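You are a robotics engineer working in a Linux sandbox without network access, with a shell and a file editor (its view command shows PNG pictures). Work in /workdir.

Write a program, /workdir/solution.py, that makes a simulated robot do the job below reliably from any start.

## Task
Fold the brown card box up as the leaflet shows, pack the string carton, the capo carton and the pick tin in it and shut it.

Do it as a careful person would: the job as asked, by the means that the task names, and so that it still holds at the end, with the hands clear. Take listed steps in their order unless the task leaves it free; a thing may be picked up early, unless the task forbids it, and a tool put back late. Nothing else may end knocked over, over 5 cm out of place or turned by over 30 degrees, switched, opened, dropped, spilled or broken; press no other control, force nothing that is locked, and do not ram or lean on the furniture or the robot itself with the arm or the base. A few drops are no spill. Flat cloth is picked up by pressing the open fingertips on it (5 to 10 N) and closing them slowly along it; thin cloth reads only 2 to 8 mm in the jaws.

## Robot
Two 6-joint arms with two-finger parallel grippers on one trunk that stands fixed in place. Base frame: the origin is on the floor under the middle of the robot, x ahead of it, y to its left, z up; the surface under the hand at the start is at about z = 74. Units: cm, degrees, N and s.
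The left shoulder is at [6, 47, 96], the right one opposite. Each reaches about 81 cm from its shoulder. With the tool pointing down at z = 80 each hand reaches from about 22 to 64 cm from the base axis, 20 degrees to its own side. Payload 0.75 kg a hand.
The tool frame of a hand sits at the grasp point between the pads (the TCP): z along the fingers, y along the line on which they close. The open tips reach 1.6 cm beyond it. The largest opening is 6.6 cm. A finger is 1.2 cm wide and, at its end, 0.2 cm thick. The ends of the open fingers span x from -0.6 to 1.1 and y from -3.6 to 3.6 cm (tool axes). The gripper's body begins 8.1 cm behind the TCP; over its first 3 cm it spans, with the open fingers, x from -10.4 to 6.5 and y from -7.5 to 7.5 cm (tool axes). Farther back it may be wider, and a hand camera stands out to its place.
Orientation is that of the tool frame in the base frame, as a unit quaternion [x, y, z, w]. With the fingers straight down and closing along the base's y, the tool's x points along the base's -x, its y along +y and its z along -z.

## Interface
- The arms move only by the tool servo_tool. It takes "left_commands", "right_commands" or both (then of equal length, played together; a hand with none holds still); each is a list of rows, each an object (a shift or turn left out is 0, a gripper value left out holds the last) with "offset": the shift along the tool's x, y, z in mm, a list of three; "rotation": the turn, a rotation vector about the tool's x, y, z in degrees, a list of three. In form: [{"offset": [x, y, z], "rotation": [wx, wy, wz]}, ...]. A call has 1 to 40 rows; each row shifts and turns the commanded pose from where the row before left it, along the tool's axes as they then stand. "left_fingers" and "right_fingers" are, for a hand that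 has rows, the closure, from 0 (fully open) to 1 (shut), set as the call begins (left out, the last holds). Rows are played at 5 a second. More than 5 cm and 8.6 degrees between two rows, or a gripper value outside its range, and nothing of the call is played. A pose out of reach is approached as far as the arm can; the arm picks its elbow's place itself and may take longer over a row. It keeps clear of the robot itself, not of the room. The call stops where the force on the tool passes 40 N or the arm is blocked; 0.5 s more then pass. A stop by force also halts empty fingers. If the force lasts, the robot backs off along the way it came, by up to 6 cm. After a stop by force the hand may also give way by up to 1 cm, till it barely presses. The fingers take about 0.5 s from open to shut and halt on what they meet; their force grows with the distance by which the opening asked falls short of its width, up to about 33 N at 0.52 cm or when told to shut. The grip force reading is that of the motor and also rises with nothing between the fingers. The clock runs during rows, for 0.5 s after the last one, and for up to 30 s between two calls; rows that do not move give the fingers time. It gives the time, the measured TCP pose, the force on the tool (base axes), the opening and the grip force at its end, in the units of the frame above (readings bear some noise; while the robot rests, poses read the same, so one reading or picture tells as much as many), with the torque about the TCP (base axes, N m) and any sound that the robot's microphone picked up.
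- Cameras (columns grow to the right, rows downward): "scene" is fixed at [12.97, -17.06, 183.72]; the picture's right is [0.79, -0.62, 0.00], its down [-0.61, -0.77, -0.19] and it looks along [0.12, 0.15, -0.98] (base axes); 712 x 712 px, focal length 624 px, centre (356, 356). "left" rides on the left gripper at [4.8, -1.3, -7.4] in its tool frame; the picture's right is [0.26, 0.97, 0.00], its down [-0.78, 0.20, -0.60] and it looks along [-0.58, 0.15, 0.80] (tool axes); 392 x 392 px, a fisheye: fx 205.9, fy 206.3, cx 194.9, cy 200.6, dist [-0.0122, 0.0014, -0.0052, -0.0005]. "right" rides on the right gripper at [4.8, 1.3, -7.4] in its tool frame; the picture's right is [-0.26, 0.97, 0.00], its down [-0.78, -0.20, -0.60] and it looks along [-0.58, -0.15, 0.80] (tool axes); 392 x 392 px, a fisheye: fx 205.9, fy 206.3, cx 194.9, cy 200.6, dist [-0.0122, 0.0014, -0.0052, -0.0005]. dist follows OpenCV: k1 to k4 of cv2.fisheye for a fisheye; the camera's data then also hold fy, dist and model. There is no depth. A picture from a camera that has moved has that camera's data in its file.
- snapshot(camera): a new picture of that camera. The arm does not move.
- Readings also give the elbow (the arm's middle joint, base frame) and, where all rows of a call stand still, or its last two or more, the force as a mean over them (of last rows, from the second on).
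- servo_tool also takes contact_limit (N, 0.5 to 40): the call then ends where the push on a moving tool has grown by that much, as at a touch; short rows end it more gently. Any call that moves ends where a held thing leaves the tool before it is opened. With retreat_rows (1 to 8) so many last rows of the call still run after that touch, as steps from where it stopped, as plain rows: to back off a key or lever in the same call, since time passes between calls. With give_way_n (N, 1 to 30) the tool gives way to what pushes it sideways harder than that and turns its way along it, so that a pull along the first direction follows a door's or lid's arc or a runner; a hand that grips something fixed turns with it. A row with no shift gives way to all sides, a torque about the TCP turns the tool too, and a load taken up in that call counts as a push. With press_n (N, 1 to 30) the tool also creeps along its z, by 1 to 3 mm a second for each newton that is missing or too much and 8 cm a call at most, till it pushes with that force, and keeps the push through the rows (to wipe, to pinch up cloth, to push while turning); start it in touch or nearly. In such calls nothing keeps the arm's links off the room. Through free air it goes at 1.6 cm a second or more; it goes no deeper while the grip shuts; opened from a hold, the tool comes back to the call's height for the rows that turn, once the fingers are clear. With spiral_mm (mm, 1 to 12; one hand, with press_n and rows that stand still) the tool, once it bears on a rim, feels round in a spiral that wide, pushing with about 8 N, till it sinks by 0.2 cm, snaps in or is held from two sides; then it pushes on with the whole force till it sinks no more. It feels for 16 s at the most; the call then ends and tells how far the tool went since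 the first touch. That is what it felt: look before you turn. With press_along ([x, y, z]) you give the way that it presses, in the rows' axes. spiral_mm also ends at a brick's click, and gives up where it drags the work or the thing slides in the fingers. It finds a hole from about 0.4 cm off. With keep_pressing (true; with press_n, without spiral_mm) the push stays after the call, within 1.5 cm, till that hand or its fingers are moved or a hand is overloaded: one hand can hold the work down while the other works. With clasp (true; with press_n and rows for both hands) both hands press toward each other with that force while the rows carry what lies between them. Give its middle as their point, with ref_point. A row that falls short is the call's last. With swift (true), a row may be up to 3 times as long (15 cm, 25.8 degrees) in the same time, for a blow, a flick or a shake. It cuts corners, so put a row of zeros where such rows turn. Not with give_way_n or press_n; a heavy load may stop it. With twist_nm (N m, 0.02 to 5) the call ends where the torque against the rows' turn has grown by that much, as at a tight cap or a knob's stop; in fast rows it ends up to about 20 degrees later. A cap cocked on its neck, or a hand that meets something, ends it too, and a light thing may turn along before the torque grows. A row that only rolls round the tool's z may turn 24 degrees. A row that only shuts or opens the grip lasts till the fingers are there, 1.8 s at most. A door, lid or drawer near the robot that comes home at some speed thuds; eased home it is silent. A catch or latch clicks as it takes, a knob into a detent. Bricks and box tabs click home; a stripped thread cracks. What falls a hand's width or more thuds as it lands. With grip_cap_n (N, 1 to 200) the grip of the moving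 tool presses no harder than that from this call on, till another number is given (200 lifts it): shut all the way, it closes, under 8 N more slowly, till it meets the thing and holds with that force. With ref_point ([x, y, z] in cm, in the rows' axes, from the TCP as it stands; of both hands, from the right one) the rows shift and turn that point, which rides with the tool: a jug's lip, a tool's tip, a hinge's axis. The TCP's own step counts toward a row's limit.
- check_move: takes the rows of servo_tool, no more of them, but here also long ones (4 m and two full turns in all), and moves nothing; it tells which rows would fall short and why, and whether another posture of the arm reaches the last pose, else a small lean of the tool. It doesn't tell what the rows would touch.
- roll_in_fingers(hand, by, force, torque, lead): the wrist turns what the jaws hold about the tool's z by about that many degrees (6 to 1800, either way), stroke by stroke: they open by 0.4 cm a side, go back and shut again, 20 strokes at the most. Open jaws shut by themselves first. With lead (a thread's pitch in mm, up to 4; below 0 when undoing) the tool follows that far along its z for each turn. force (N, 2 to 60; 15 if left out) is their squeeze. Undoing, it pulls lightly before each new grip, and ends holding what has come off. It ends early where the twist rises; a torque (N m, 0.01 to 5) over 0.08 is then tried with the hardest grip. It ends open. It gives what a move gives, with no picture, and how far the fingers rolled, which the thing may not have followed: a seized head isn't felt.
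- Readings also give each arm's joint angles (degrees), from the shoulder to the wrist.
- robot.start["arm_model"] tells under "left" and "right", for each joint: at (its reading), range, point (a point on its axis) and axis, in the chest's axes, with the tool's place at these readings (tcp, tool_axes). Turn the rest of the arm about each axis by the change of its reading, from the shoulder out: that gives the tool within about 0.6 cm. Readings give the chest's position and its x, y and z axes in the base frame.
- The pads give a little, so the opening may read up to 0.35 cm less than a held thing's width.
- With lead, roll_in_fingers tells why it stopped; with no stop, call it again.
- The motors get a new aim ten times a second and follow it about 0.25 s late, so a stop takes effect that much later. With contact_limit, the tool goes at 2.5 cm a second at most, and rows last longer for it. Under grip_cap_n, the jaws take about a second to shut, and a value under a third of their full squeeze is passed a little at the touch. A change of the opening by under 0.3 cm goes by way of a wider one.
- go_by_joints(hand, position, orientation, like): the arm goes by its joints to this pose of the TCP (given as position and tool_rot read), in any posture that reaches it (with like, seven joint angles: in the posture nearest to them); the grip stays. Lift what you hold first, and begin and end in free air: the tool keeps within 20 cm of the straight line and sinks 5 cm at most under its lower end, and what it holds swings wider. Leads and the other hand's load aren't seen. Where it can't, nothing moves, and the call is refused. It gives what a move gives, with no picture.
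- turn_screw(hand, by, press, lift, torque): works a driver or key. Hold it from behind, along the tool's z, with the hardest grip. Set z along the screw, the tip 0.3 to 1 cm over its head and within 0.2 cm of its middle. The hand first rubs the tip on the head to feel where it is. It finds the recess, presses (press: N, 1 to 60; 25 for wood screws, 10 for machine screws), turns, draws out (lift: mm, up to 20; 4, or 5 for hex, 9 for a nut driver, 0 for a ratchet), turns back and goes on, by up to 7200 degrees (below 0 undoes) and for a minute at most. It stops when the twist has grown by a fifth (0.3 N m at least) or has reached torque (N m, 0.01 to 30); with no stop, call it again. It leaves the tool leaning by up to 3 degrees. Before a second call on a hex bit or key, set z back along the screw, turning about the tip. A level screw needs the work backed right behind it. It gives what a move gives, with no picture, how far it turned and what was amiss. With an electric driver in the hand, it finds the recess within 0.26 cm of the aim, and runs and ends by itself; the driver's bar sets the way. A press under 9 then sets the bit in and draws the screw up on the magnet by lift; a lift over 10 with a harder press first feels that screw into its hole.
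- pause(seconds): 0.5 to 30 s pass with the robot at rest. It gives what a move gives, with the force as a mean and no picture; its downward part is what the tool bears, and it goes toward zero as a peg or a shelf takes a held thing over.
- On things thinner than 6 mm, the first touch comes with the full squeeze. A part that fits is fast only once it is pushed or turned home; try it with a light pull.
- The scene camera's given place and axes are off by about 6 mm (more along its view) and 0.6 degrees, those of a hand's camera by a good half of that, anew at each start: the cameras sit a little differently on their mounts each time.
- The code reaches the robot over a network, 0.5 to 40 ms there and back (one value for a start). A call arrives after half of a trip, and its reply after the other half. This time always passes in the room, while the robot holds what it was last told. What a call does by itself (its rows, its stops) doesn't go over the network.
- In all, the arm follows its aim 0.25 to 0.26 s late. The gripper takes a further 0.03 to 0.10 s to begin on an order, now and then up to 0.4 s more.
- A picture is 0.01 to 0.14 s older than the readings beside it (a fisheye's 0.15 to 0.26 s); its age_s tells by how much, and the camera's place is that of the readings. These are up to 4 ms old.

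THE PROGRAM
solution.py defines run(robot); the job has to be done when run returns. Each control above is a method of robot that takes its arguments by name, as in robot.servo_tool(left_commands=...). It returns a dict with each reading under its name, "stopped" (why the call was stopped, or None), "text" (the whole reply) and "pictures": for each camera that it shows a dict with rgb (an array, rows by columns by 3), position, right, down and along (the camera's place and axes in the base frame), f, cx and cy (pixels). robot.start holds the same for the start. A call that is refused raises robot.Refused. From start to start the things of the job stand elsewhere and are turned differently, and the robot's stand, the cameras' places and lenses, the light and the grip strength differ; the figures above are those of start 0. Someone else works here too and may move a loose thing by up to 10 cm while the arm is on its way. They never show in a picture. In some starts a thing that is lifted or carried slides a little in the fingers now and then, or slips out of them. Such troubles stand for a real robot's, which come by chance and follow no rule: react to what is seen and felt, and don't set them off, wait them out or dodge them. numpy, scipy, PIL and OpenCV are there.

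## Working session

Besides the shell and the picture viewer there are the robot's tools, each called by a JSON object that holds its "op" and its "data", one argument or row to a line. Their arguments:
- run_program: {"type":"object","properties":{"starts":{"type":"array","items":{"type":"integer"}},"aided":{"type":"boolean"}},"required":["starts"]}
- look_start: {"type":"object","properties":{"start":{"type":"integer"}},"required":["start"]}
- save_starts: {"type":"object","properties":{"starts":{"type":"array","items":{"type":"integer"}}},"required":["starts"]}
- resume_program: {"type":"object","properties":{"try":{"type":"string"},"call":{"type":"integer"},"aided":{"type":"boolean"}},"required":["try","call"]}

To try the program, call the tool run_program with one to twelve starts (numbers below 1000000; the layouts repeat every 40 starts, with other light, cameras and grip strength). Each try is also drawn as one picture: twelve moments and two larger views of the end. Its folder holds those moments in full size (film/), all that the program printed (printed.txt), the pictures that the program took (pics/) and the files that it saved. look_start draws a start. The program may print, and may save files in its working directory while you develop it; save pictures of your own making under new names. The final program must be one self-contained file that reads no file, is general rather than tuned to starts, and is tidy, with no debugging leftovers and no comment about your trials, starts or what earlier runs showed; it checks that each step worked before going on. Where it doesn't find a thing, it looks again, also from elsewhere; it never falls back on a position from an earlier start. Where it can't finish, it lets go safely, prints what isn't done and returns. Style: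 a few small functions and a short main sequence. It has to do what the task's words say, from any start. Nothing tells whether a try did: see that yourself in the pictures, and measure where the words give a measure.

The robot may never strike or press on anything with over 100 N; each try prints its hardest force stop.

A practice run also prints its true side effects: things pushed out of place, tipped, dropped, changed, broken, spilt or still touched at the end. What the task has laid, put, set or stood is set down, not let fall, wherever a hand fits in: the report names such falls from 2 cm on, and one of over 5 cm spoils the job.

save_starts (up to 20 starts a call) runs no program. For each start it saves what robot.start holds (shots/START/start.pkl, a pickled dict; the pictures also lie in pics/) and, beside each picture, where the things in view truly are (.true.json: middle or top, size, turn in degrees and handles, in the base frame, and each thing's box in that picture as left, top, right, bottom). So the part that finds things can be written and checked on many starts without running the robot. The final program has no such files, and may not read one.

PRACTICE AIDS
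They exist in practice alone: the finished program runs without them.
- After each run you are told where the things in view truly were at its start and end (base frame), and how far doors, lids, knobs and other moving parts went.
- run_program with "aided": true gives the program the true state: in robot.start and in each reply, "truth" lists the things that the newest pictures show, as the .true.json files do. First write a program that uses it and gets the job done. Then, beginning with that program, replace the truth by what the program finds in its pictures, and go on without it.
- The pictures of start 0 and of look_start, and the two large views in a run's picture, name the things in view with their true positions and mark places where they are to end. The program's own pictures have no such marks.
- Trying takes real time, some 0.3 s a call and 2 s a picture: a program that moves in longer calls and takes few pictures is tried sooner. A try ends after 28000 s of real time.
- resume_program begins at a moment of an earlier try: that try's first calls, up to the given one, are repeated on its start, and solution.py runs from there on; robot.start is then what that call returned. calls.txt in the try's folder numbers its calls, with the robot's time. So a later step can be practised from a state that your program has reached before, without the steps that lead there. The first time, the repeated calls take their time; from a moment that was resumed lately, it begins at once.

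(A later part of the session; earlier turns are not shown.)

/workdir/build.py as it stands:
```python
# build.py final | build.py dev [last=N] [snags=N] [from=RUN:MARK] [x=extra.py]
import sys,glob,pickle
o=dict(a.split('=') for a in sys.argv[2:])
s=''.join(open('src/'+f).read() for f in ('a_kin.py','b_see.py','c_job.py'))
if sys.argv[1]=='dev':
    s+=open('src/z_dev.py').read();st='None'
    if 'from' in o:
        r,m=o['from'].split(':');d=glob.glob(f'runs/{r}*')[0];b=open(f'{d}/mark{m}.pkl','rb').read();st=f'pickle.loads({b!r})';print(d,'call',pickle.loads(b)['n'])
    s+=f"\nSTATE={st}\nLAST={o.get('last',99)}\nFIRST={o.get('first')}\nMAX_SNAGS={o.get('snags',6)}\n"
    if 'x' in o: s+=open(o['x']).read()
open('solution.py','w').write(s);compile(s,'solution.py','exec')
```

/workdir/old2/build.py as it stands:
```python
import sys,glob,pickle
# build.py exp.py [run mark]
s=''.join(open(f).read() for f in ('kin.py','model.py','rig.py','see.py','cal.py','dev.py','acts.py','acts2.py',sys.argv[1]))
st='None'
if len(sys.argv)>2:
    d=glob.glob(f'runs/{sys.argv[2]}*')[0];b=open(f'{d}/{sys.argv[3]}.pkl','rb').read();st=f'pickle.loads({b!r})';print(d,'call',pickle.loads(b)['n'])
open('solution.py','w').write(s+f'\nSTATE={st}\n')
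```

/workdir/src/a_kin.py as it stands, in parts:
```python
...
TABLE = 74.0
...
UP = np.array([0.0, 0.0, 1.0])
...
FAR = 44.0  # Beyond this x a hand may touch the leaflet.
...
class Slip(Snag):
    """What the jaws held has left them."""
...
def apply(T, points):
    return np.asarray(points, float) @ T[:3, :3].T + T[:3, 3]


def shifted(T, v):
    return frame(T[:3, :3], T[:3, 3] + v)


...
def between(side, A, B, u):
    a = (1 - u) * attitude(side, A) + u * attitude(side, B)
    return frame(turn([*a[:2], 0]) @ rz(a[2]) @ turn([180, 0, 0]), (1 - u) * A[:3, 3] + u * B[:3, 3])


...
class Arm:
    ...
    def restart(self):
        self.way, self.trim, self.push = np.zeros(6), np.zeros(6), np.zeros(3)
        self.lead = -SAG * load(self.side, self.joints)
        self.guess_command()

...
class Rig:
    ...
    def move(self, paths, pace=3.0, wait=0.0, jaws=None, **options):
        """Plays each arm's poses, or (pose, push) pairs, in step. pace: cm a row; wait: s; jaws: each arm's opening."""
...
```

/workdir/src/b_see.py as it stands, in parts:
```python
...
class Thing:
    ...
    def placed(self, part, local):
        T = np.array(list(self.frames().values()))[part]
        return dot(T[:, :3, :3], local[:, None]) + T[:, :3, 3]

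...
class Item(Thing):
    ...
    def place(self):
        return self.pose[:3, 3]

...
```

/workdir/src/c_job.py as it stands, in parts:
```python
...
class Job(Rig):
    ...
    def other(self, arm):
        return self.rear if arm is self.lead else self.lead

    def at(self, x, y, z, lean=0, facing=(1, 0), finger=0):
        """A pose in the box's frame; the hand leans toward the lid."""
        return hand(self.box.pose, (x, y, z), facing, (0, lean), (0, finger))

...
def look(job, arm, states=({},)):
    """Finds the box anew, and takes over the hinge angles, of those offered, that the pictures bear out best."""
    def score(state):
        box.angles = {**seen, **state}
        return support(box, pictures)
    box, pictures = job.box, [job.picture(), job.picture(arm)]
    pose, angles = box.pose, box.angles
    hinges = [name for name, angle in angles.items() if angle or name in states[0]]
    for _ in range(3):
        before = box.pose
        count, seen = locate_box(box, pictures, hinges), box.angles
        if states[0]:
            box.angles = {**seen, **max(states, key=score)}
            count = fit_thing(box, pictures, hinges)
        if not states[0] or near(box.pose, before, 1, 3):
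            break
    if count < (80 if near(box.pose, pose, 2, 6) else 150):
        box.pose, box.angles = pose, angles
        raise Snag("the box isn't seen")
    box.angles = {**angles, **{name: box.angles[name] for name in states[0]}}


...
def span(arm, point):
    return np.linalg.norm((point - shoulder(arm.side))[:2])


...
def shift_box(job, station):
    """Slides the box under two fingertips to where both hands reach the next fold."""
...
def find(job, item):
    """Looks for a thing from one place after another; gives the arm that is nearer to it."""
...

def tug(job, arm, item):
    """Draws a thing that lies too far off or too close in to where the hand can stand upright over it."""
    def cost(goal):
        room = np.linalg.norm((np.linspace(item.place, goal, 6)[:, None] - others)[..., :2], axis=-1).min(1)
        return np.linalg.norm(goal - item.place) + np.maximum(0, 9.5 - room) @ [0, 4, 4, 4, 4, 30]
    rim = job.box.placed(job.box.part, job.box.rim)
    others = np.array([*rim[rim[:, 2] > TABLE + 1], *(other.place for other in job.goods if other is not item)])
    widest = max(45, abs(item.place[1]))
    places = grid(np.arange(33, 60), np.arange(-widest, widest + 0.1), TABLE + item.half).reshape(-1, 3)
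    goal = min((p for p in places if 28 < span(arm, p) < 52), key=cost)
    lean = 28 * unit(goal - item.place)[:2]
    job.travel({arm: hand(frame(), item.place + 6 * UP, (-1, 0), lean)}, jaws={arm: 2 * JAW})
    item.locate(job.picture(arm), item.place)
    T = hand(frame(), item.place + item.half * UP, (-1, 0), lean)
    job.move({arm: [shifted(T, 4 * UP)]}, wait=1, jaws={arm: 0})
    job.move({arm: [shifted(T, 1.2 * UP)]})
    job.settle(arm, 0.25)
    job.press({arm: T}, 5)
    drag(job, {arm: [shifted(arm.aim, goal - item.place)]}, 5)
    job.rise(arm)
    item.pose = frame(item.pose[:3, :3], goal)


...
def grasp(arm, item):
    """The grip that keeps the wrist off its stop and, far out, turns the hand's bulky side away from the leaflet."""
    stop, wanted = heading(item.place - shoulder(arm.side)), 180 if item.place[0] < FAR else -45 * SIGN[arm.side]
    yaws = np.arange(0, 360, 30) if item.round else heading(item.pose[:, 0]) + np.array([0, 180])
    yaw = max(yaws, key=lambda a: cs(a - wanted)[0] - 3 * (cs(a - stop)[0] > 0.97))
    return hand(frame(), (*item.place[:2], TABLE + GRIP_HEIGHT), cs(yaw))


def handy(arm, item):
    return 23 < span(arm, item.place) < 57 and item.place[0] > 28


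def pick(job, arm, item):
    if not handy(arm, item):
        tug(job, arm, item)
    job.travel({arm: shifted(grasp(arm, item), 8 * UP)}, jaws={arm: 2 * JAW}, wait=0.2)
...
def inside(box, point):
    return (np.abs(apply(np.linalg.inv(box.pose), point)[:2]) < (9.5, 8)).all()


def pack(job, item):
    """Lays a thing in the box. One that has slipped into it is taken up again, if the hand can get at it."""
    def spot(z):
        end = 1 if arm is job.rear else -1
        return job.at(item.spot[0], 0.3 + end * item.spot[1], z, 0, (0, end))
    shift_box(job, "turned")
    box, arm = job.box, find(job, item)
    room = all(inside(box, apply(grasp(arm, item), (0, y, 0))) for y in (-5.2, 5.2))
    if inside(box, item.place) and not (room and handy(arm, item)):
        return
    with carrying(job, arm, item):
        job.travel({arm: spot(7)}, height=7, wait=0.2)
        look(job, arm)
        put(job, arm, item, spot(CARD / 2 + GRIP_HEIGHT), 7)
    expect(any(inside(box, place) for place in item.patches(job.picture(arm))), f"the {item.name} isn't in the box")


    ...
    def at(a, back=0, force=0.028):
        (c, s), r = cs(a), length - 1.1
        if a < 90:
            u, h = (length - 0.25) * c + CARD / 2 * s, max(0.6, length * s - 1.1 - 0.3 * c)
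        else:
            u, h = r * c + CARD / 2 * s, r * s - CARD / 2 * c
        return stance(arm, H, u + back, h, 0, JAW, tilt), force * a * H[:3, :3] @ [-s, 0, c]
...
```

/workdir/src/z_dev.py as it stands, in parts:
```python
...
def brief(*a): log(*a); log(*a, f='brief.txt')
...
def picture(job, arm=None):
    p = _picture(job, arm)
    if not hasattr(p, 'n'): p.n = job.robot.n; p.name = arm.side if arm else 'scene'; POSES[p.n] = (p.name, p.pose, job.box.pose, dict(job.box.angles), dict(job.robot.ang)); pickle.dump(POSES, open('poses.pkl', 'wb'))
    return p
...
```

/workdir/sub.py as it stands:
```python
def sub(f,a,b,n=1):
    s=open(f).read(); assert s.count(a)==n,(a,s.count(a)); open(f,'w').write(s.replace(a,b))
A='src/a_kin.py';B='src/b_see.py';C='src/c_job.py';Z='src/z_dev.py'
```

{"op": "resume_program", "data": {
  "try": "074_start22",
  "call": 177,
  "aided": true
}}

```text
start 22: the program ran to its end; ended at 701 s after 143 calls; force stops 0; side effects: none; picture: runs/075_start22/film.png
truly, at the start (base frame, cm): brown card box middle [36.0, -4.5, 74.1], turned 143.0 degrees; string carton middle [40.4, -41.7, 74.8], turned -69.0 degrees; brown card box inside top [35.9, -4.6, 74.3], turned 143.0 degrees; capo carton middle [54.6, -21.8, 74.8], turned 167.0 degrees; pick tin middle [36.2, 32.9, 74.8], turned -113.0 degrees; brown card box inner wall middle [46.4, 9.3, 74.1], turned to -0.0 degrees (shut 90.0, open 0.0); brown card box right front ear middle [33.0, 11.9, 74.1], turned to -0.0 degrees (shut 90.0, open 0.0); brown card box wall top middle [44.6, 7.0, 74.1], turned to -0.0 degrees (shut 90.0, open 0.0); brown card box front wall middle [42.8, 4.6, 74.1], turned to -0.0 degrees (shut 90.0, open 0.0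); brown card box right side middle [26.2, 2.9, 74.1], turned to 0.0 degrees (shut 90.0, open 0.0); brown card box left lid wing middle [31.5, -29.2, 74.1], turned to 0.0 degrees (shut 90.0, open 0.0); brown card box left back ear middle [39.1, -20.9, 74.1], turned to 0.0 degrees (shut 90.0, open 0.0); brown card box left front ear middle [52.6, -2.9, 74.1], turned to -0.0 degrees (shut 90.0, open 0.0); brown card box lid middle [22.7, -22.1, 74.1], turned to -0.0 degrees (shut 90.0, open 0.0); brown card box back wall middle [29.2, -13.5, 74.1], turned to -0.0 degrees (shut 90.0, open 0.0); brown card box left side middle [45.8, -11.9, 74.1], turned to 0.0 degrees (shut 90.0, open 0.0)
truly, at the end (base frame, cm): brown card box middle [38.8, 1.9, 74.2], turned 175.0 degrees; string carton middle [40.4, -41.7, 74.8], turned -69.0 degrees; brown card box inside top [38.8, 1.7, 74.3], turned 175.0 degrees; capo carton middle [55.4, -41.7, 74.8], turned -91.0 degrees; pick tin middle [36.2, 32.9, 74.8], turned -113.0 degrees; brown card box lid flap middle [35.9, -30.5, 74.2], turned to 0.3 degrees (shut 90.0, open 0.0); brown card box wall top middle [39.6, 10.2, 79.5], turned to 80.7 degrees (shut 90.0, open 0.0); brown card box lid middle [36.8, -20.2, 74.1], turned to 0.1 degrees (shut 90.0, open 0.0); brown card box right lid wing middle [25.6, -19.5, 74.2], turned to 0.3 degrees (shut 90.0, open 0.0); brown card box right front ear middle [32.9, 10.8, 76.9], turned to 89.6 degrees (shut 90.0, open 0.0); brown card box front wall middle [39.6, 10.5, 76.8], turned to 89.5 degrees (shut 90.0, open 0.0); brown card box inner wall middle [39.6, 9.8, 77.0], turned to 98.4 degrees (shut 90.0, open 0.0); brown card box left lid wing middle [48.0, -21.5, 74.2], turned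 to 0.3 degrees (shut 90.0, open 0.0); brown card box right back ear middle [31.3, -5.8, 76.9], turned to 90.1 degrees (shut 90.0, open 0.0); brown card box back wall middle [37.8, -9.4, 74.2], turned to -0.1 degrees (shut 90.0, open 0.0); brown card box right side middle [29.2, 2.7, 76.8], turned to 88.8 degrees (shut 90.0, open 0.0)
truly, parts that move: brown card box inner wall turns from 90 (shut) to 0 (open) degrees: -0 at the start, -0.1 to 127.4 on the way, 98.4 at the end; brown card box right front ear turns from 90 (shut) to 0 (open) degrees: -0 at the start, -68.1 to 152.4 on the way, 89.6 at the end; brown card box wall top turns from 90 (shut) to 0 (open) degrees: -0 at the start, -1.2 to 82.3 on the way, 80.7 at the end; brown card box front wall turns from 90 (shut) to 0 (open) degrees: -0 at the start, -0.3 to 91.2 on the way, 89.5 at the end; brown card box right side turns from 90 (shut) to 0 (open) degrees: 0 at the start, 0 to 157.5 on the way, 88.8 at the end; brown card box left lid wing turns from 90 (shut) to 0 (open) degrees: 0 at the start, 0 to 0.4 on the way, 0.3 at the end; brown card box left back ear turns from 90 (shut) to 0 (open) degrees: 0 at the start, -27.9 to 154.3 on the way, 89.5 at the end; brown card box left front ear turns from 90 (shut) to 0 (open) degrees: -0 at the start, -27.9 to 151.9 on the way, 89.6 at the end
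```

```bash
cd /workdir && ./L 075 4 | grep turn_ear | cut -c1-170; cat > x_restart.py <<'E'
_attempt = attempt
def attempt(job, *a):
    if not hasattr(job, 'fresh'):
        job.fresh = True
        for arm in job.arms: arm.restart()
    return _attempt(job, *a)
E
python3 build.py dev from=074_start34:3 last=6 x=x_restart.py; grep -n "back_off:1353" runs/074_start34/log.txt | head -3 | cut -c1-60; grep -n "LOOK shift_box" runs/074_start34/log.txt | cut -c1-50 | tail -6
```

```text
184 turn_ear:1090 L[-13.03 -12.55  8.04][-6.47 -12.51  8.14] e[0.04 0.08 -0.11] F[13 -8 -1] w6.56/0  
186 LOOK turn_ear:1091 n=419 moved[-0.02  0.03 -0.12] err[-0.74  0.82 -0.06] ffe -13.6/-11.5 cpu2.4 
187 turn_ear:1093 L[-13.06 -12.53  8.06][-6.5 -12.47  8.16] e[0.01 0.11 -0.09] F[5 -2 1] w6.56/0  
188 turn_ear:1094 L[-12.97 -12.48  3.02][-6.41 -12.5  3.13] e[0.02 0.12 -0.13] F[-2 2 2] w6.56/0  
191 turn_ear:1096 L[-9.7 -12.61  3.54] e[0.  -0.01 0.35] F[2 1 0] w0.18/22  ffe=0 fs=89
193 turn_ear:1098 L[-7.97 -4.59 3.76] e[-0.08 -0.08 0.42] F[-5 4 -3] w0.18/22  ffe=152 fs=86 box(39.2,1.5,174,0)
194 turn_ear:1100 L[-6.04 -8.31 4.05] e[-0.19 -0.  0.29] F[-17 11 -3] w0.18/22  ffe=90 fs=83
195 turn_ear:1101 L[-5.81 -9.72 4.19][-5.81 -7.2  4.18] e[0.03 -0.14 0.42] F[7 -2 -2] w2.52/0  
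197 turn_ear:1090 L[12.96 -12.61  8.34][6.35 -12.59  8.48] e[-0.13 0.  0.21] F[-6 6 -3] w6.61/0  
199 LOOK turn_ear:1091 n=356 moved[-0.02 -0.02  0.22] err[-0.76  0.7   1.16] nfe -37.4/-36.7 cpu3.3 
200 turn_ear:1093 L[14.26 -12.66  8.37][7.66 -12.64  8.54] e[-0.06 -0.05 0.28] F[-6 6 -3] w6.61/0  
201 turn_ear:1094 L[13.04 -12.87  3.37][6.43 -12.88  3.47] e[0.03 -0.26 0.22] F[7 -6 1] w6.61/0  nfe=-35
205 turn_ear:1096 L[9.75 -12.57  3.17] e[0.04 0.05 -0.02] F[2 -3 2] w0.21/20  nfe=0 ns=88
207 turn_ear:1098 L[7.89 -4.63 3.36] e[0.  -0.1  0.02] F[3 -4 3] w0.20/21  nfe=152 ns=86 box(39.2,1.5,175,0)
208 turn_ear:1100 L[5.86 -8.31 3.75] e[0.02 0.  -0.02] F[-5 7 -3] w0.20/20  nfe=90 ns=82
209 turn_ear:1101 L[5.87 -9.62 3.74][5.88 -7.1  3.74] e[0.04 -0.04 -0.03] F[-4 5 -4] w2.52/0  
runs/074_start34 call 183
190:220 back_off:1353 L[11.35 -27.62 23.87][10.75 -21.07 23.
191:222 back_off:1353 R[5.5 29.38 24.25] e[-0.28 -0.01 0.39]
210:243 back_off:1353 L[12.83 -24.28 24.01] e[-0.02 0.03 0.1
117:139 LOOK shift_box:801 n=383 moved[-0.02 -0.  
159:186 LOOK shift_box:801 n=488 moved[-0.04  0.  
192:225 LOOK shift_box:801 n=461 moved[ 0.77 -0.51
212:248 LOOK shift_box:801 n=514 moved[-0.04 -0.01
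235:274 LOOK shift_box:801 n=519 moved[-0.03  0.01
256:298 LOOK shift_box:801 n=519 moved[-0.05 -0.02
```

{"op": "resume_program", "data": {
  "try": "074_start34",
  "call": 222,
  "aided": true
}}

```text
start 34: the program ran to its end; ended at 775 s after 137 calls; force stops 0; side effects: none; picture: runs/076_start34/film.png
truly, at the start (base frame, cm): brown card box middle [45.8, 1.0, 74.1], turned 158.0 degrees; string carton middle [44.8, -37.2, 74.8], turned 16.0 degrees; brown card box inside top [45.8, 0.8, 74.3], turned 158.0 degrees; capo carton middle [37.6, -51.5, 74.8], turned 73.0 degrees; pick tin middle [35.6, 36.2, 74.8], turned 34.0 degrees; brown card box left lid wing middle [47.9, -24.0, 74.1], turned to 0.0 degrees (shut 90.0, open 0.0); brown card box lid middle [37.6, -19.5, 74.1], turned to 0.0 degrees (shut 90.0, open 0.0); brown card box lid flap middle [33.7, -29.1, 74.1], turned to 0.0 degrees (shut 90.0, open 0.0); brown card box right side middle [34.4, 5.6, 74.1], turned to 0.0 degrees (shut 90.0, open 0.0); brown card box right front ear middle [38.6, 16.0, 74.1], turned to -0.0 degrees (shut 90.0, open 0.0); brown card box left back ear middle [53.0, -14.0, 74.1], turned to 0.0 degrees (shut 90.0, open 0.0); brown card box back wall middle [41.6, -9.5, 74.1], turned to -0.0 degrees (shut 90.0, open 0.0); brown card box right back ear middle [30.2, -4.8, 74.1], turned to 0.0 degrees (shut 90.0, open 0.0); brown card box right lid wing middle [27.0, -15.6, 74.1], turned to 0.0 degrees (shut 90.0, open 0.0); brown card box front wall middle [50.1, 11.5, 74.1], turned to -0.0 degrees (shut 90.0, open 0.0); brown card box wall top middle [51.2, 14.3, 74.1], turned to -0.0 degrees (shut 90.0, open 0.0)
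truly, at the end (base frame, cm): brown card box middle [39.5, 1.7, 74.2], turned 172.0 degrees; string carton middle [42.9, -41.1, 74.8], turned -1.0 degrees; brown card box inside top [39.5, 1.6, 74.3], turned 172.0 degrees; capo carton middle [37.6, -51.5, 74.8], turned 73.0 degrees; pick tin middle [35.6, 36.2, 74.8], turned 34.0 degrees; brown card box lid flap middle [35.2, -30.5, 74.2], turned to 0.2 degrees (shut 90.0, open 0.0); brown card box lid middle [36.6, -20.2, 74.1], turned to 0.0 degrees (shut 90.0, open 0.0); brown card box right lid wing middle [25.4, -19.0, 74.2], turned to 0.2 degrees (shut 90.0, open 0.0); brown card box right front ear middle [33.9, 10.9, 76.9], turned to 89.6 degrees (shut 90.0, open 0.0); brown card box wall top middle [40.6, 10.0, 79.5], turned to 79.4 degrees (shut 90.0, open 0.0); brown card box front wall middle [40.7, 10.3, 76.8], turned to 89.6 degrees (shut 90.0, open 0.0); brown card box inner wall middle [40.6, 9.6, 77.0], turned to 99.7 degrees (shut 90.0, open 0.0); brown card box right back ear middle [31.7, -5.6, 76.9], turned to 89.8 degrees (shut 90.0, open 0.0); brown card box left lid wing middle [47.7, -22.0, 74.2], turned to 0.2 degrees (shut 90.0, open 0.0); brown card box back wall middle [38.0, -9.5, 74.2], turned to -0.0 degrees (shut 90.0, open 0.0); brown card box right side middle [29.9, 3.0, 76.8], turned to 88.8 degrees (shut 90.0, open 0.0)
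truly, parts that move: brown card box left lid wing turns from 90 (shut) to 0 (open) degrees: 0 at the start, 0 to 0.2 on the way, 0.2 at the end; brown card box lid turns from 90 (shut) to 0 (open) degrees: 0 at the start, -0.7 to 1.2 on the way, 0 at the end; brown card box lid flap turns from 90 (shut) to 0 (open) degrees: 0 at the start, 0 to 0.2 on the way, 0.2 at the end; brown card box right side turns from 90 (shut) to 0 (open) degrees: 0 at the start, 0 to 150.3 on the way, 88.8 at the end; brown card box right front ear turns from 90 (shut) to 0 (open) degrees: -0 at the start, -42.1 to 152.5 on the way, 89.6 at the end; brown card box left back ear turns from 90 (shut) to 0 (open) degrees: 0 at the start, -31.2 to 151.4 on the way, 88.7 at the end; brown card box back wall turns from 90 (shut) to 0 (open) degrees: -0 at the start, -1.7 to 0.7 on the way, -0 at the end; brown card box right back ear turns from 90 (shut) to 0 (open) degrees: 0 at the start, -42.1 to 155.4 on the way, 89.8 at the end
```

```bash
cd /workdir && ./L 076 4 | grep "turn_ear\|SNAG" | cut -c1-170; ./S 076; ./L 076 5 | grep "turn_ear:1098\|turn_ear:1096" | cut -c1-170
```

```text
191 turn_ear:1090 L[-13.06 -12.47  7.94][-6.48 -12.47  8.05] e[0.02 0.14 -0.2] F[13 -9 0] w6.58/0  
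193 LOOK turn_ear:1091 n=436 moved[ 0.05  0.02 -0.09] err[ 0.17  0.11 -0.02] ffe 65.0/87.7 cpu3.9 
194 turn_ear:1093 L[-7.21 -13.75  7.51][-4.43 -7.8  7.88] e[1.01 -0.64 -0.94] F[-5 3 -2] w6.58/0  
195 turn_ear:1094 L[-7.44 -13.2  3.42][-4.72 -7.22 3.78] e[0.13 -0.11 -0.06] F[-3 2 1] w6.58/0  
197 turn_ear:1096 L[-5.71 -10.32  2.86] e[0.29 -0.05 -0.6] F[3 -2 0] w0.21/18  ffe=65 box(39.4,1.3,172,0)
199 turn_ear:1098 L[-7.5 -4.63 3.4] e[0.36 -0.1  0.06] F[3 -3 -3] w0.29/18  lid=1 ffe=148 fs=81 box(39.3,1.4,173,2)
200 turn_ear:1100 L[-5.09 -8.79 3.23] e[0.74 -0.46 -0.54] F[-10  7 -3] w0.20/17  ffe=88 fs=83 box(39.2,1.4,173,0)
201 turn_ear:1101 L[-5.04 -10.22  3.06][-5.  -7.71 3.05] e[0.81 -0.64 -0.72] F[-5 5 -2] w2.51/0  lid=0
203 turn_ear:1090 L[12.87 -12.7  8.26][6.26 -12.62  8.4] e[-0.22 -0.04 0.13] F[-5 6 -2] w6.61/0  
205 LOOK turn_ear:1091 n=339 moved[-0.22  0.18  0.92] err[ 0.15  0.09 -0.1 ] nfe 53.9/54.5 cpu3.4 
206 turn_ear:1093 L[8.84 -13.63  8.32][4.96 -8.29 8.75] e[-0.24 -0.11 -0.01] F[-5 6 -2] w6.61/0  
207 turn_ear:1094 L[8.35 -13.62  3.29][4.5 -8.26 3.69] e[-0.14 -0.08 -0.09] F[0 1 4] w6.61/0  
211 turn_ear:1096 L[6.38 -10.84  3.54] e[-0.18 0.02 -0.04] F[2 -5 3] w0.23/17  nfe=56
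213 turn_ear:1098 L[7.8 -4.44 3.26] e[-0.08 0.07 -0.08] F[3 -4 4] w0.23/17  ns=86 nfe=152
214 turn_ear:1100 L[5.68 -8.35 3.73] e[-0.15 -0.03 -0.04] F[-6 6 -4] w0.23/17  ns=82 nfe=90
215 turn_ear:1101 L[5.67 -9.59 3.74][5.7 -7.09 3.73] e[-0.14 -0.02 -0.03] F[-1 1 1] w2.50/0  
== runs/076_start34 clicks:1 stri(-9.3,41.9,74.8) capo(-5.5,52.9,74.8) pick(8.7,-33.6,74.8) 
230 turn_ear:1096 R[-9.62 12.75 2.78] e[0.09 0.14 -0.42] F[1 2 2] w0.22/17  fbe=0 fs=90
232 turn_ear:1098 R[-7.94 4.3  3.27] e[0.18 -0.09 -0.04] F[-4 -4 -5] w0.27/18  fbe=151 back=-1 inner=1 fs=83 box(39.1,1.3,173,1)
244 turn_ear:1096 R[9.68 12.65 3.35] e[-0.02 0.04 0.15] F[-2 -4 0] w0.19/18  ns=89 nbe=0
246 turn_ear:1098 R[8.06 4.15 3.5] e[-0.06 -0.22 0.19] F[3 3 2] w0.19/17  ns=85 nbe=155
```

```bash
cd /workdir && cat > x_drop.py <<'E'
_pack = pack
def pack(job, item):
    if not DROPS[item.name]: return _pack(job, item)
    y = DROPS[item.name].pop(0)
    shift_box(job, "turned")
    arm = find(job, item); pick(job, arm, item)
    end = 1 if arm is job.rear else -1
    B = job.at(item.spot[0], 0.3 + end * item.spot[1], 7, 0, (0, end)); A = shifted(arm.aim, 6.5 * UP)
    A2 = shifted(A, np.array([min(0, FAR - A[0, 3]), 0, 0]))
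    ya, yb = (apply(np.linalg.inv(job.box.pose), T[:3, 3])[1] for T in (A2, B))
    u = np.clip((end * y - ya) / (yb - ya), 0, 1)
    job.move({arm: [A, A2, between(arm.side, A2, B, u)]})
    job.move({arm: [between(arm.side, A2, B, min(1, u + 0.03))]}, jaws={arm: 6.6})
    job.picture(); job.picture(arm)
    t = job.robot.things[item.name]
    brief('DROPPED', item.name, y, apply(np.linalg.inv(job.box.pose), t['centre']), 'yaw', t['yaw'], 'tilt', t.get('tilt'))
    raise Slip('dev drop')
_attempt = attempt
def attempt(job, *a):
    try: _attempt(job, *a)
    except Unfinished as e: brief('FAILED', e)
E
cat > D <<'E'
#!/bin/bash
# D RUN "string ys" "capo ys" "tin ys"
(cat x_drop.py; echo "DROPS={'string carton':[$2],'capo carton':[$3],'pick tin':[$4]}") > x_tmp.py
python3 build.py dev from=$1:9 last=${5:-12} snags=30 x=x_tmp.py
E
chmod +x D; ./D 074_start38 "22" "11" "9"
```

```text
runs/074_start38 call 456
```

{"op": "resume_program", "data": {
  "try": "074_start38",
  "call": 456,
  "aided": true
}}

```text
start 38: the program ran to its end; ended at 1412 s after 259 calls; force stops 7, the hardest at 46 N; side effects: none; picture: runs/077_start38/film.png
truly, at the start (base frame, cm): brown card box middle [43.3, -4.1, 74.1], turned 160.0 degrees; string carton middle [35.8, -46.1, 74.8], turned 26.0 degrees; brown card box inside top [43.2, -4.2, 74.3], turned 160.0 degrees; capo carton middle [61.1, -33.5, 74.8], turned -148.0 degrees; pick tin middle [55.9, 41.8, 74.8], turned -23.0 degrees; brown card box lid middle [35.9, -24.9, 74.1], turned to 0.0 degrees (shut 90.0, open 0.0); brown card box right lid wing middle [25.1, -21.4, 74.1], turned to 0.0 degrees (shut 90.0, open 0.0); brown card box lid flap middle [32.4, -34.6, 74.1], turned to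 0.0 degrees (shut 90.0, open 0.0); brown card box back wall middle [39.5, -14.7, 74.1], turned to -0.0 degrees (shut 90.0, open 0.0); brown card box left lid wing middle [46.4, -29.0, 74.1], turned to 0.0 degrees (shut 90.0, open 0.0); brown card box right back ear middle [27.9, -10.5, 74.1], turned to 0.0 degrees (shut 90.0, open 0.0); brown card box left back ear middle [51.1, -18.8, 74.1], turned to 0.0 degrees (shut 90.0, open 0.0); brown card box right front ear middle [35.5, 10.7, 74.1], turned to -0.0 degrees (shut 90.0, open 0.0); brown card box right side middle [31.7, 0.1, 74.1], turned to 0.0 degrees (shut 90.0, open 0.0); brown card box front wall middle [47.1, 6.6, 74.1], turned to -0.0 degrees (shut 90.0, open 0.0); brown card box left side middle [54.9, -8.2, 74.1], turned to 0.0 degrees (shut 90.0, open 0.0)
truly, at the end (base frame, cm): brown card box middle [31.9, -3.2, 74.1], turned -93.0 degrees; string carton middle [34.1, -9.7, 75.1], turned -176.0 degrees; brown card box inside top [32.0, -3.2, 74.3], turned -93.0 degrees; capo carton middle [41.5, -3.8, 77.1], turned 75.0 degrees; pick tin middle [55.9, 41.8, 74.8], turned -23.0 degrees; brown card box right side middle [31.4, -12.8, 76.8], turned to 91.4 degrees (shut 90.0, open 0.0); brown card box right back ear middle [39.8, -10.3, 76.7], turned to 90.5 degrees (shut 90.0, open 0.0); brown card box left side middle [32.3, 6.3, 76.8], turned to 91.4 degrees (shut 90.0, open 0.0); brown card box wall top middle [23.5, -2.8, 79.5], turned to 79.2 degrees (shut 90.0, open 0.0); brown card box inner wall middle [23.9, -2.9, 77.0], turned to 99.9 degrees (shut 90.0, open 0.0); brown card box left back ear middle [40.5, 3.0, 76.7], turned to 90.6 degrees (shut 90.0, open 0.0); brown card box front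 wall middle [23.2, -2.8, 76.8], turned to 89.6 degrees (shut 90.0, open 0.0); brown card box right lid wing middle [53.9, -13.7, 76.2], turned to 84.4 degrees (shut 90.0, open 0.0); brown card box back wall middle [43.2, -3.8, 74.2], turned to 0.0 degrees (shut 90.0, open 0.0); brown card box left lid wing middle [54.7, 4.8, 76.2], turned to 93.1 degrees (shut 90.0, open 0.0); brown card box lid middle [54.0, -4.3, 74.2], turned to -0.0 degrees (shut 90.0, open 0.0)
truly, parts that move: brown card box lid turns from 90 (shut) to 0 (open) degrees: 0 at the start, -0.9 to 0.5 on the way, -0 at the end; brown card box right lid wing turns from 90 (shut) to 0 (open) degrees: 0 at the start, 0 to 159.6 on the way, 84.4 at the end; brown card box lid flap turns from 90 (shut) to 0 (open) degrees: 0 at the start, 0 to 113.1 on the way, 64.6 at the end; brown card box back wall turns from 90 (shut) to 0 (open) degrees: -0 at the start, -2.4 to 0.6 on the way, 0 at the end; brown card box left lid wing turns from 90 (shut) to 0 (open) degrees: 0 at the start, 0 to 166.3 on the way, 93.1 at the end; brown card box right back ear turns from 90 (shut) to 0 (open) degrees: 0 at the start, -43.4 to 156.3 on the way, 90.5 at the end; brown card box left back ear turns from 90 (shut) to 0 (open) degrees: 0 at the start, -35.2 to 153.8 on the way, 90.6 at the end; brown card box right front ear turns from 90 (shut) to 0 (open) degrees: -0 at the start, -43.4 to 151.4 on the way, 89.6 at the end
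```

```bash
cd /workdir && grep -v "^\[" runs/077*/brief.txt | cut -c1-200 | head -50
```

```text
DROPPED string carton 22 [ 3.95 23.82  0.96] yaw 88.0 tilt 0
  SNAG 473 Slip('dev drop') ['pack:1520']
DONE 10 pack string carton call 500 t1051 real50
DROPPED capo carton 11 [-3.54 11.25  1.06] yaw 20.0 tilt 0
  SNAG 516 Slip('dev drop') ['pack:1520']
DONE 11 pack capo carton call 541 t1124 real113
  ! 550 stopped in row 17 (right hand): the force on the tool passed its limit at 46 N (the readings are from after the stop); the commanded pose is now the measured one
  SNAG 550 Snag('stopped in row 17 (right hand): the force on the tool passed its limit at 46 N (the readings are from after the stop); the commanded pose is now ['pack:1508', 'shift_box:805', 'slide_
  SNAG 569 Snag('the box has moved') ['pack:1506', 'pack:942', 'shift_box:805']
  ! 590 stopped in row 7 (right hand): the force on the tool passed its limit at 46 N (the readings are from after the stop); the commanded pose is now the measured one
  SNAG 590 Snag('stopped in row 7 (right hand): the force on the tool passed its limit at 46 N (the readings are from after the stop); the commanded pose is now  ['pack:1506', 'pack:942', 'shift_box:8
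  ! 612 stopped in row 7 (right hand): the force on the tool passed its limit at 42 N (the readings are from after the stop); the commanded pose is now the measured one
  SNAG 612 Snag('stopped in row 7 (right hand): the force on the tool passed its limit at 42 N (the readings are from after the stop); the commanded pose is now  ['pack:1506', 'pack:942', 'shift_box:8
  ! 634 stopped in row 7 (right hand): the force on the tool passed its limit at 43 N (the readings are from after the stop); the commanded pose is now the measured one
  SNAG 634 Snag('stopped in row 7 (right hand): the force on the tool passed its limit at 43 N (the readings are from after the stop); the commanded pose is now  ['pack:1506', 'pack:942', 'shift_box:8
  ! 656 stopped in row 7 (right hand): the force on the tool passed its limit at 44 N (the readings are from after the stop); the commanded pose is now the measured one
  SNAG 656 Snag('stopped in row 7 (right hand): the force on the tool passed its limit at 44 N (the readings are from after the stop); the commanded pose is now  ['pack:1506', 'pack:942', 'shift_box:8
  ! 678 stopped in row 7 (right hand): the force on the tool passed its limit at 41 N (the readings are from after the stop); the commanded pose is now the measured one
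  SNAG 678 Snag('stopped in row 7 (right hand): the force on the tool passed its limit at 41 N (the readings are from after the stop); the commanded pose is now  ['pack:1506', 'pack:942', 'shift_box:8
  ! 700 stopped in row 8 (right hand): the force on the tool passed its limit at 46 N (the readings are from after the stop); the commanded pose is now the measured one
  SNAG 700 Snag('stopped in row 8 (right hand): the force on the tool passed its limit at 46 N (the readings are from after the stop); the commanded pose is now  ['pack:1506', 'pack:942', 'shift_box:8
FAILED stopped in row 8 (right hand): the force on the tool passed its limit at 46 N (the readings are from after the stop); the commanded pose is now the measured one
DONE 12 pack pick tin call 714 t1412 real395
END nw=84 flap=65 fw=93 nbe=90 fbe=91 nfe=90 ns=91 front=90 fs=91 inner=100 top=79 ffe=90
```

View /workdir/runs/077_start38/film.png

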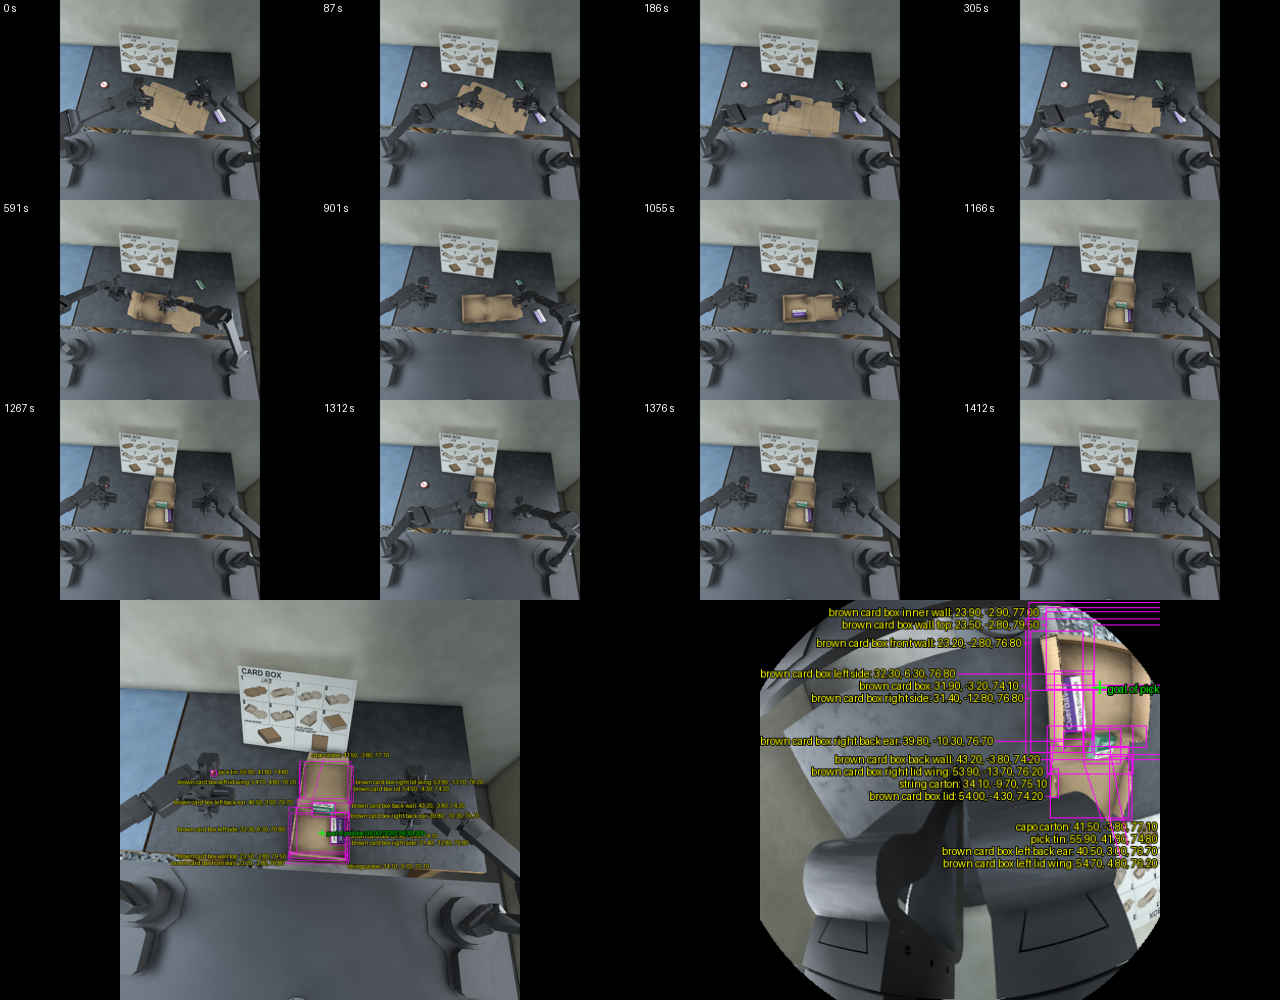

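```bash
cd /workdir && ./L 077 11 | grep -v "back_off\|settle\|release" | cut -c1-190 | tail -22; ./L 077 12 | head -14 | cut -c1-220
```

```text
506 locate capo carton right True [ 60.93 -33.53  74.88] 31 err [-0.17 -0.03] -1
507 pick:865 R[-20.19 39.55  2.85][-17.52 33.52  2.84] e[-0.05 0.23 -0.02] F[-1 0 3] w6.59/0  
511 pick:867 R[-20.1  39.4  0.29][-17.38 33.4  0.31] e[0.05 0.11 -0.06] F[9 1 3] w6.59/0  
512 pick:869 R[-19.45 38.21  0.24][-17.85 34.63  0.27] e[0.13 0.12 -0.1] F[11 2 2] w3.92/16  
513 pack:1515 R[-2.09 9.41 7.05][-3.71 12.98 7.03] e[-0.12 -0.01 0.07] F[7 6 0] w3.92/16   capo[ 42.3 -10.6  81.9]y32t1
514 pack:1516 R[-1.22 7.47 7.15][-4.71 13.06 7.12] e[-0.1 -0.03 0.17] F[8 7 1] w6.59/0  fbe=93 capo[ 42.9 -10.4  75.2]y20
DROPPED capo carton 11 [-3.54 11.25  1.06] yaw 20.0 tilt 0
  SNAG 516 Slip('dev drop') ['pack:1520']
527 LOOK shift_box:801 n=516 moved[-0.    0.03 -0.  ] err[-0.21  0.   -0.42] cpu1.4 
526 locate capo carton scene True [ 42.83 -10.39  74.88] 20 err [-0.07  0.01] 0
528 pick:863 R[-2.84 8.02 8.18][-4.3 14.45 8.2] e[-0.09 -0.03 -0.17] F[8 7 0] w6.59/0  
529 locate capo carton right True [ 42.69 -10.36  74.88] 19 err [-0.21  0.04] -1
530 pick:865 R[-2.6  8.01 2.89][-4.03 14.44 2.9] e[0.03 0.01 0.04] F[-2 0 2] w6.59/0  
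531 pick:867 R[-2.5  8.06 0.18][-3.93 14.5  0.2] e[0.12 0.06 -0.17] F[1 2 3] w6.59/0  
532 pick:869 R[-2.79 9.26 0.17][-3.69 13.21 0.18] e[0.09 0.01 -0.19] F[4 4 3] w4.05/16  fbe=83 box(38.3,0.5,187,0)
533 pack:948 R[-1.64 3.  6.74][-5.69 3.01 6.74] e[0.03 -0.  -0.26] F[11 12 0] w4.05/16  back=-2 box(30.6,-3.9,263,2) stri[32.8 -7.7 81.4]y173t2 capo[42.2 -2.  81.7]y91t1
535 LOOK pack:949 n=154 moved[ -5.24  -2.79 -13.35] err[  2.25   1.51 -89.77] cpu4.4 
536 put:878 R[-1.64 2.98 6.23][-5.67 2.98 6.23] e[0.04 -0.03 -0.41] F[-2 -3 1] w4.03/16  back=0 fbe=91 box(27.2,-5.1,269,0) stri[ 29.6 -11.1  75.2]y-176 capo[36.3 -5.6 81.2]y78t3
538 put:881 R[-2.06 2.92 1.03][-5.98 2.93 1.07] e[-0.31 -0.07 0.41] F[-2 -2 7] w3.92/16  nbe=93 fbe=96 ns=92 fs=91 box(27.1,-5.3,269,0) capo[36.6 -5.7 77.3]y81t29
539 put:886 R[-1.49 2.98 0.9][-6.28 3.  0.91] e[-0.18 -0.01 0.27] F[0 -1 2] w4.79/0  
540 rise:338 R[-1.42 2.94 10.19][-6.21 2.96 10.2] e[0.07 -0.03 0.29] F[0 0 -4] w4.79/0  
DONE 11 pack capo carton call 541 t1124 real113
--- 12 pack pick tin
542 withdraw:622 R[0.18 22.39 24.17][-0.38 27.15 24.14] e[-0.03 0.01 0.29] F[-5 -5 1] w4.79/0  
544 LOOK shift_box:801 n=241 moved[-4.01 -1.88  5.09] err[  1.75   1.03 -90.68] cpu4.6 
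545 slide_box:785 L[-3.32 -4.41 1.14] e[-0.32 0.08 0.] F[0 -1 3] w0.00/7 R[-3.08 25.98 1.43] e[-0.08 -0.01 0.29] F[-1 -1 3] w0.00/3  
547 LOOK slide_box:786 n=163 moved[ 0.    0.38 -0.11] err[  1.75   1.41 -90.79] cpu2.8 
548 press:330 L[-3.18 -4.23 0.13] e[-0.18 -0.11 -0.01] F[1 -5 11] w0.00/6 R[-3.04 26.45 0.19] e[0.01 0.08 0.05] F[0 -1 3] w0.00/3  
549 press:333 L[-3.18 -4.24 0.13] e[-0. -0. 0.] F[5 -7 13] w0.00/6 R[-2.91 26.56 0.02] e[0.13 0.1 -0.18] F[-1 1 1] w0.00/3  
  ! 550 stopped in row 17 (right hand): the force on the tool passed its limit at 46 N (the readings are from after the stop); the commanded pose is now the measured one
550 drag:778 L[-8.07 -6.87 0.13] e[0. 0. 0.] F[-6 5 3] w0.00/7 R[-9.02 24.05 -0.07] e[0. 0. 0.] F[9 5 13] w0.00/0  nbe=91 fbe=91 box(31.5,-3.0,267,0) stri[33.8 -9.5 75.1]y-176 capo[41.1 -3.6 77.1]y75t29
  SNAG 550 Snag('stopped in row 17 (right hand): the force on the tool passed its limit at 46 N (the readings are from after the stop); the commanded pose is now ['pack:1508', 'shift_box:805', 'slide_box:790']
551 release:296 L[-8.05 -6.84 0.14] e[0.03 0.02 0.01] F[-7 6 2] w0.00/6  
552 release:297 L[-8.05 -6.84 0.15] e[0.03 0.02 0.02] F[-6 4 1] w0.00/6  
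553 back_off:1357 L[-7.59 -6.61 4.01] e[0.44 0.25 -0.15] F[-2 2 -5] w0.00/6  
554 back_off:1357 L[-7.08 -6.34 7.76] e[0.5  0.28 -0.25] F[-1 0 -4] w0.00/6  
```

```bash
cd /workdir && python3 - <<'E'
from sub import *
sub(C,'''    rim = job.box.placed(job.box.part, job.box.rim)
    others = np.array([*rim[rim[:, 2] > TABLE + 1], *(other.place for other in job.goods if other is not item)])
''','''    others = np.array([*upstanding(job.box), *(other.place for other in job.goods if other is not item)])
''')
sub(C,'''def tug(job, arm, item):
    """Draws a thing that lies too far off or too close in to where the hand can stand upright over it."""
''','''def upstanding(box):
    rim = box.placed(box.part, box.rim)
    return rim[rim[:, 2] > TABLE + 1]


def tug(job, arm, item):
    """Draws a thing that lies awkwardly to where the hand can stand upright over it and the jaws have room."""
''')
sub(C,'''def handy(arm, item):
    return 23 < span(arm, item.place) < 57 and item.place[0] > 28


def pick(job, arm, item):
    if not handy(arm, item):
''','''def handy(box, arm, item):
    x, y, _ = np.abs(apply(np.linalg.inv(grasp(arm, item)), upstanding(box))).T
    return 23 < span(arm, item.place) < 57 and item.place[0] > 28 and not np.any((x < 1.5) & (y < 5.2))


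def pick(job, arm, item):
    if not handy(job.box, arm, item):
''')
sub(C,'''    room = all(inside(box, apply(grasp(arm, item), (0, y, 0))) for y in (-5.2, 5.2))
    if inside(box, item.place) and not (room and handy(arm, item)):
''','''    if inside(box, item.place) and not handy(box, arm, item):
''')
sub(C,'else 150):','else 165):')
E
./D 074_start38 "3" "11" "11"
```

```text
runs/074_start38 call 456
```

{"op": "resume_program", "data": {
  "try": "074_start38",
  "call": 456,
  "aided": true
}}

```text
start 38: the program ran to its end; ended at 1788 s after 445 calls; force stops 0; side effects: order strings was dropped, not set down; order capo was dropped, not set down; string carton was let fall 5 cm into its place; capo carton was let fall 6 cm into its place; picture: runs/078_start38/film.png
truly, at the start (base frame, cm): brown card box middle [43.3, -4.1, 74.1], turned 160.0 degrees; string carton middle [35.8, -46.1, 74.8], turned 26.0 degrees; brown card box inside top [43.2, -4.2, 74.3], turned 160.0 degrees; capo carton middle [61.1, -33.5, 74.8], turned -148.0 degrees; pick tin middle [55.9, 41.8, 74.8], turned -23.0 degrees; brown card box lid middle [35.9, -24.9, 74.1], turned to 0.0 degrees (shut 90.0, open 0.0); brown card box right lid wing middle [25.1, -21.4, 74.1], turned to 0.0 degrees (shut 90.0, open 0.0); brown card box lid flap middle [32.4, -34.6, 74.1], turned to 0.0 degrees (shut 90.0, open 0.0); brown card box back wall middle [39.5, -14.7, 74.1], turned to -0.0 degrees (shut 90.0, open 0.0); brown card box left lid wing middle [46.4, -29.0, 74.1], turned to 0.0 degrees (shut 90.0, open 0.0); brown card box right back ear middle [27.9, -10.5, 74.1], turned to 0.0 degrees (shut 90.0, open 0.0); brown card box left back ear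 middle [51.1, -18.8, 74.1], turned to 0.0 degrees (shut 90.0, open 0.0); brown card box right front ear middle [35.5, 10.7, 74.1], turned to -0.0 degrees (shut 90.0, open 0.0); brown card box right side middle [31.7, 0.1, 74.1], turned to 0.0 degrees (shut 90.0, open 0.0); brown card box front wall middle [47.1, 6.6, 74.1], turned to -0.0 degrees (shut 90.0, open 0.0); brown card box left side middle [54.9, -8.2, 74.1], turned to 0.0 degrees (shut 90.0, open 0.0)
truly, at the end (base frame, cm): brown card box middle [38.2, 0.7, 74.1], turned -174.0 degrees; string carton middle [34.9, -2.2, 75.1], turned -81.0 degrees; brown card box inside top [38.3, 0.5, 74.3], turned -174.0 degrees; capo carton middle [44.4, -10.5, 75.1], turned 20.0 degrees; pick tin middle [40.2, 5.5, 75.1], turned 41.0 degrees; brown card box wall top middle [37.3, 9.0, 79.5], turned to 78.1 degrees (shut 90.0, open 0.0); brown card box inner wall middle [37.4, 8.6, 77.0], turned to 100.9 degrees (shut 90.0, open 0.0); brown card box front wall middle [37.3, 9.3, 76.8], turned to 89.6 degrees (shut 90.0, open 0.0); brown card box left side middle [47.9, 1.7, 76.8], turned to 88.7 degrees (shut 90.0, open 0.0); brown card box right side middle [28.6, -0.4, 76.8], turned to 89.0 degrees (shut 90.0, open 0.0); brown card box left back ear middle [46.1, -7.6, 76.9], turned to 75.8 degrees (shut 90.0, open 0.0); brown card box right back ear middle [32.4, -8.4, 76.9], turned to 89.1 degrees (shut 90.0, open 0.0); brown card box back wall middle [39.5, -10.6, 74.1], turned to -0.0 degrees (shut 90.0, open 0.0); brown card box lid flap middle [41.7, -30.4, 76.1], turned to 64.2 degrees (shut 90.0, open 0.0); brown card box lid middle [40.7, -21.3, 74.1], turned to 0.0 degrees (shut 90.0, open 0.0); brown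 card box left lid wing middle [49.8, -20.7, 76.2], turned to 93.0 degrees (shut 90.0, open 0.0)
truly, parts that move: brown card box lid turns from 90 (shut) to 0 (open) degrees: 0 at the start, -1 to 0.5 on the way, 0 at the end; brown card box right lid wing turns from 90 (shut) to 0 (open) degrees: 0 at the start, 0 to 93.7 on the way, 93.4 at the end; brown card box lid flap turns from 90 (shut) to 0 (open) degrees: 0 at the start, 0 to 64.9 on the way, 64.2 at the end; brown card box back wall turns from 90 (shut) to 0 (open) degrees: -0 at the start, -2.3 to -0 on the way, -0 at the end; brown card box left lid wing turns from 90 (shut) to 0 (open) degrees: 0 at the start, 0 to 93.2 on the way, 93 at the end; brown card box right back ear turns from 90 (shut) to 0 (open) degrees: 0 at the start, 0 to 90.1 on the way, 89.1 at the end; brown card box left back ear turns from 90 (shut) to 0 (open) degrees: 0 at the start, 0 to 91.7 on the way, 75.8 at the end; brown card box right front ear turns from 90 (shut) to 0 (open) degrees: -0 at the start, -0 to 89.6 on the way, 89.6 at the end
```

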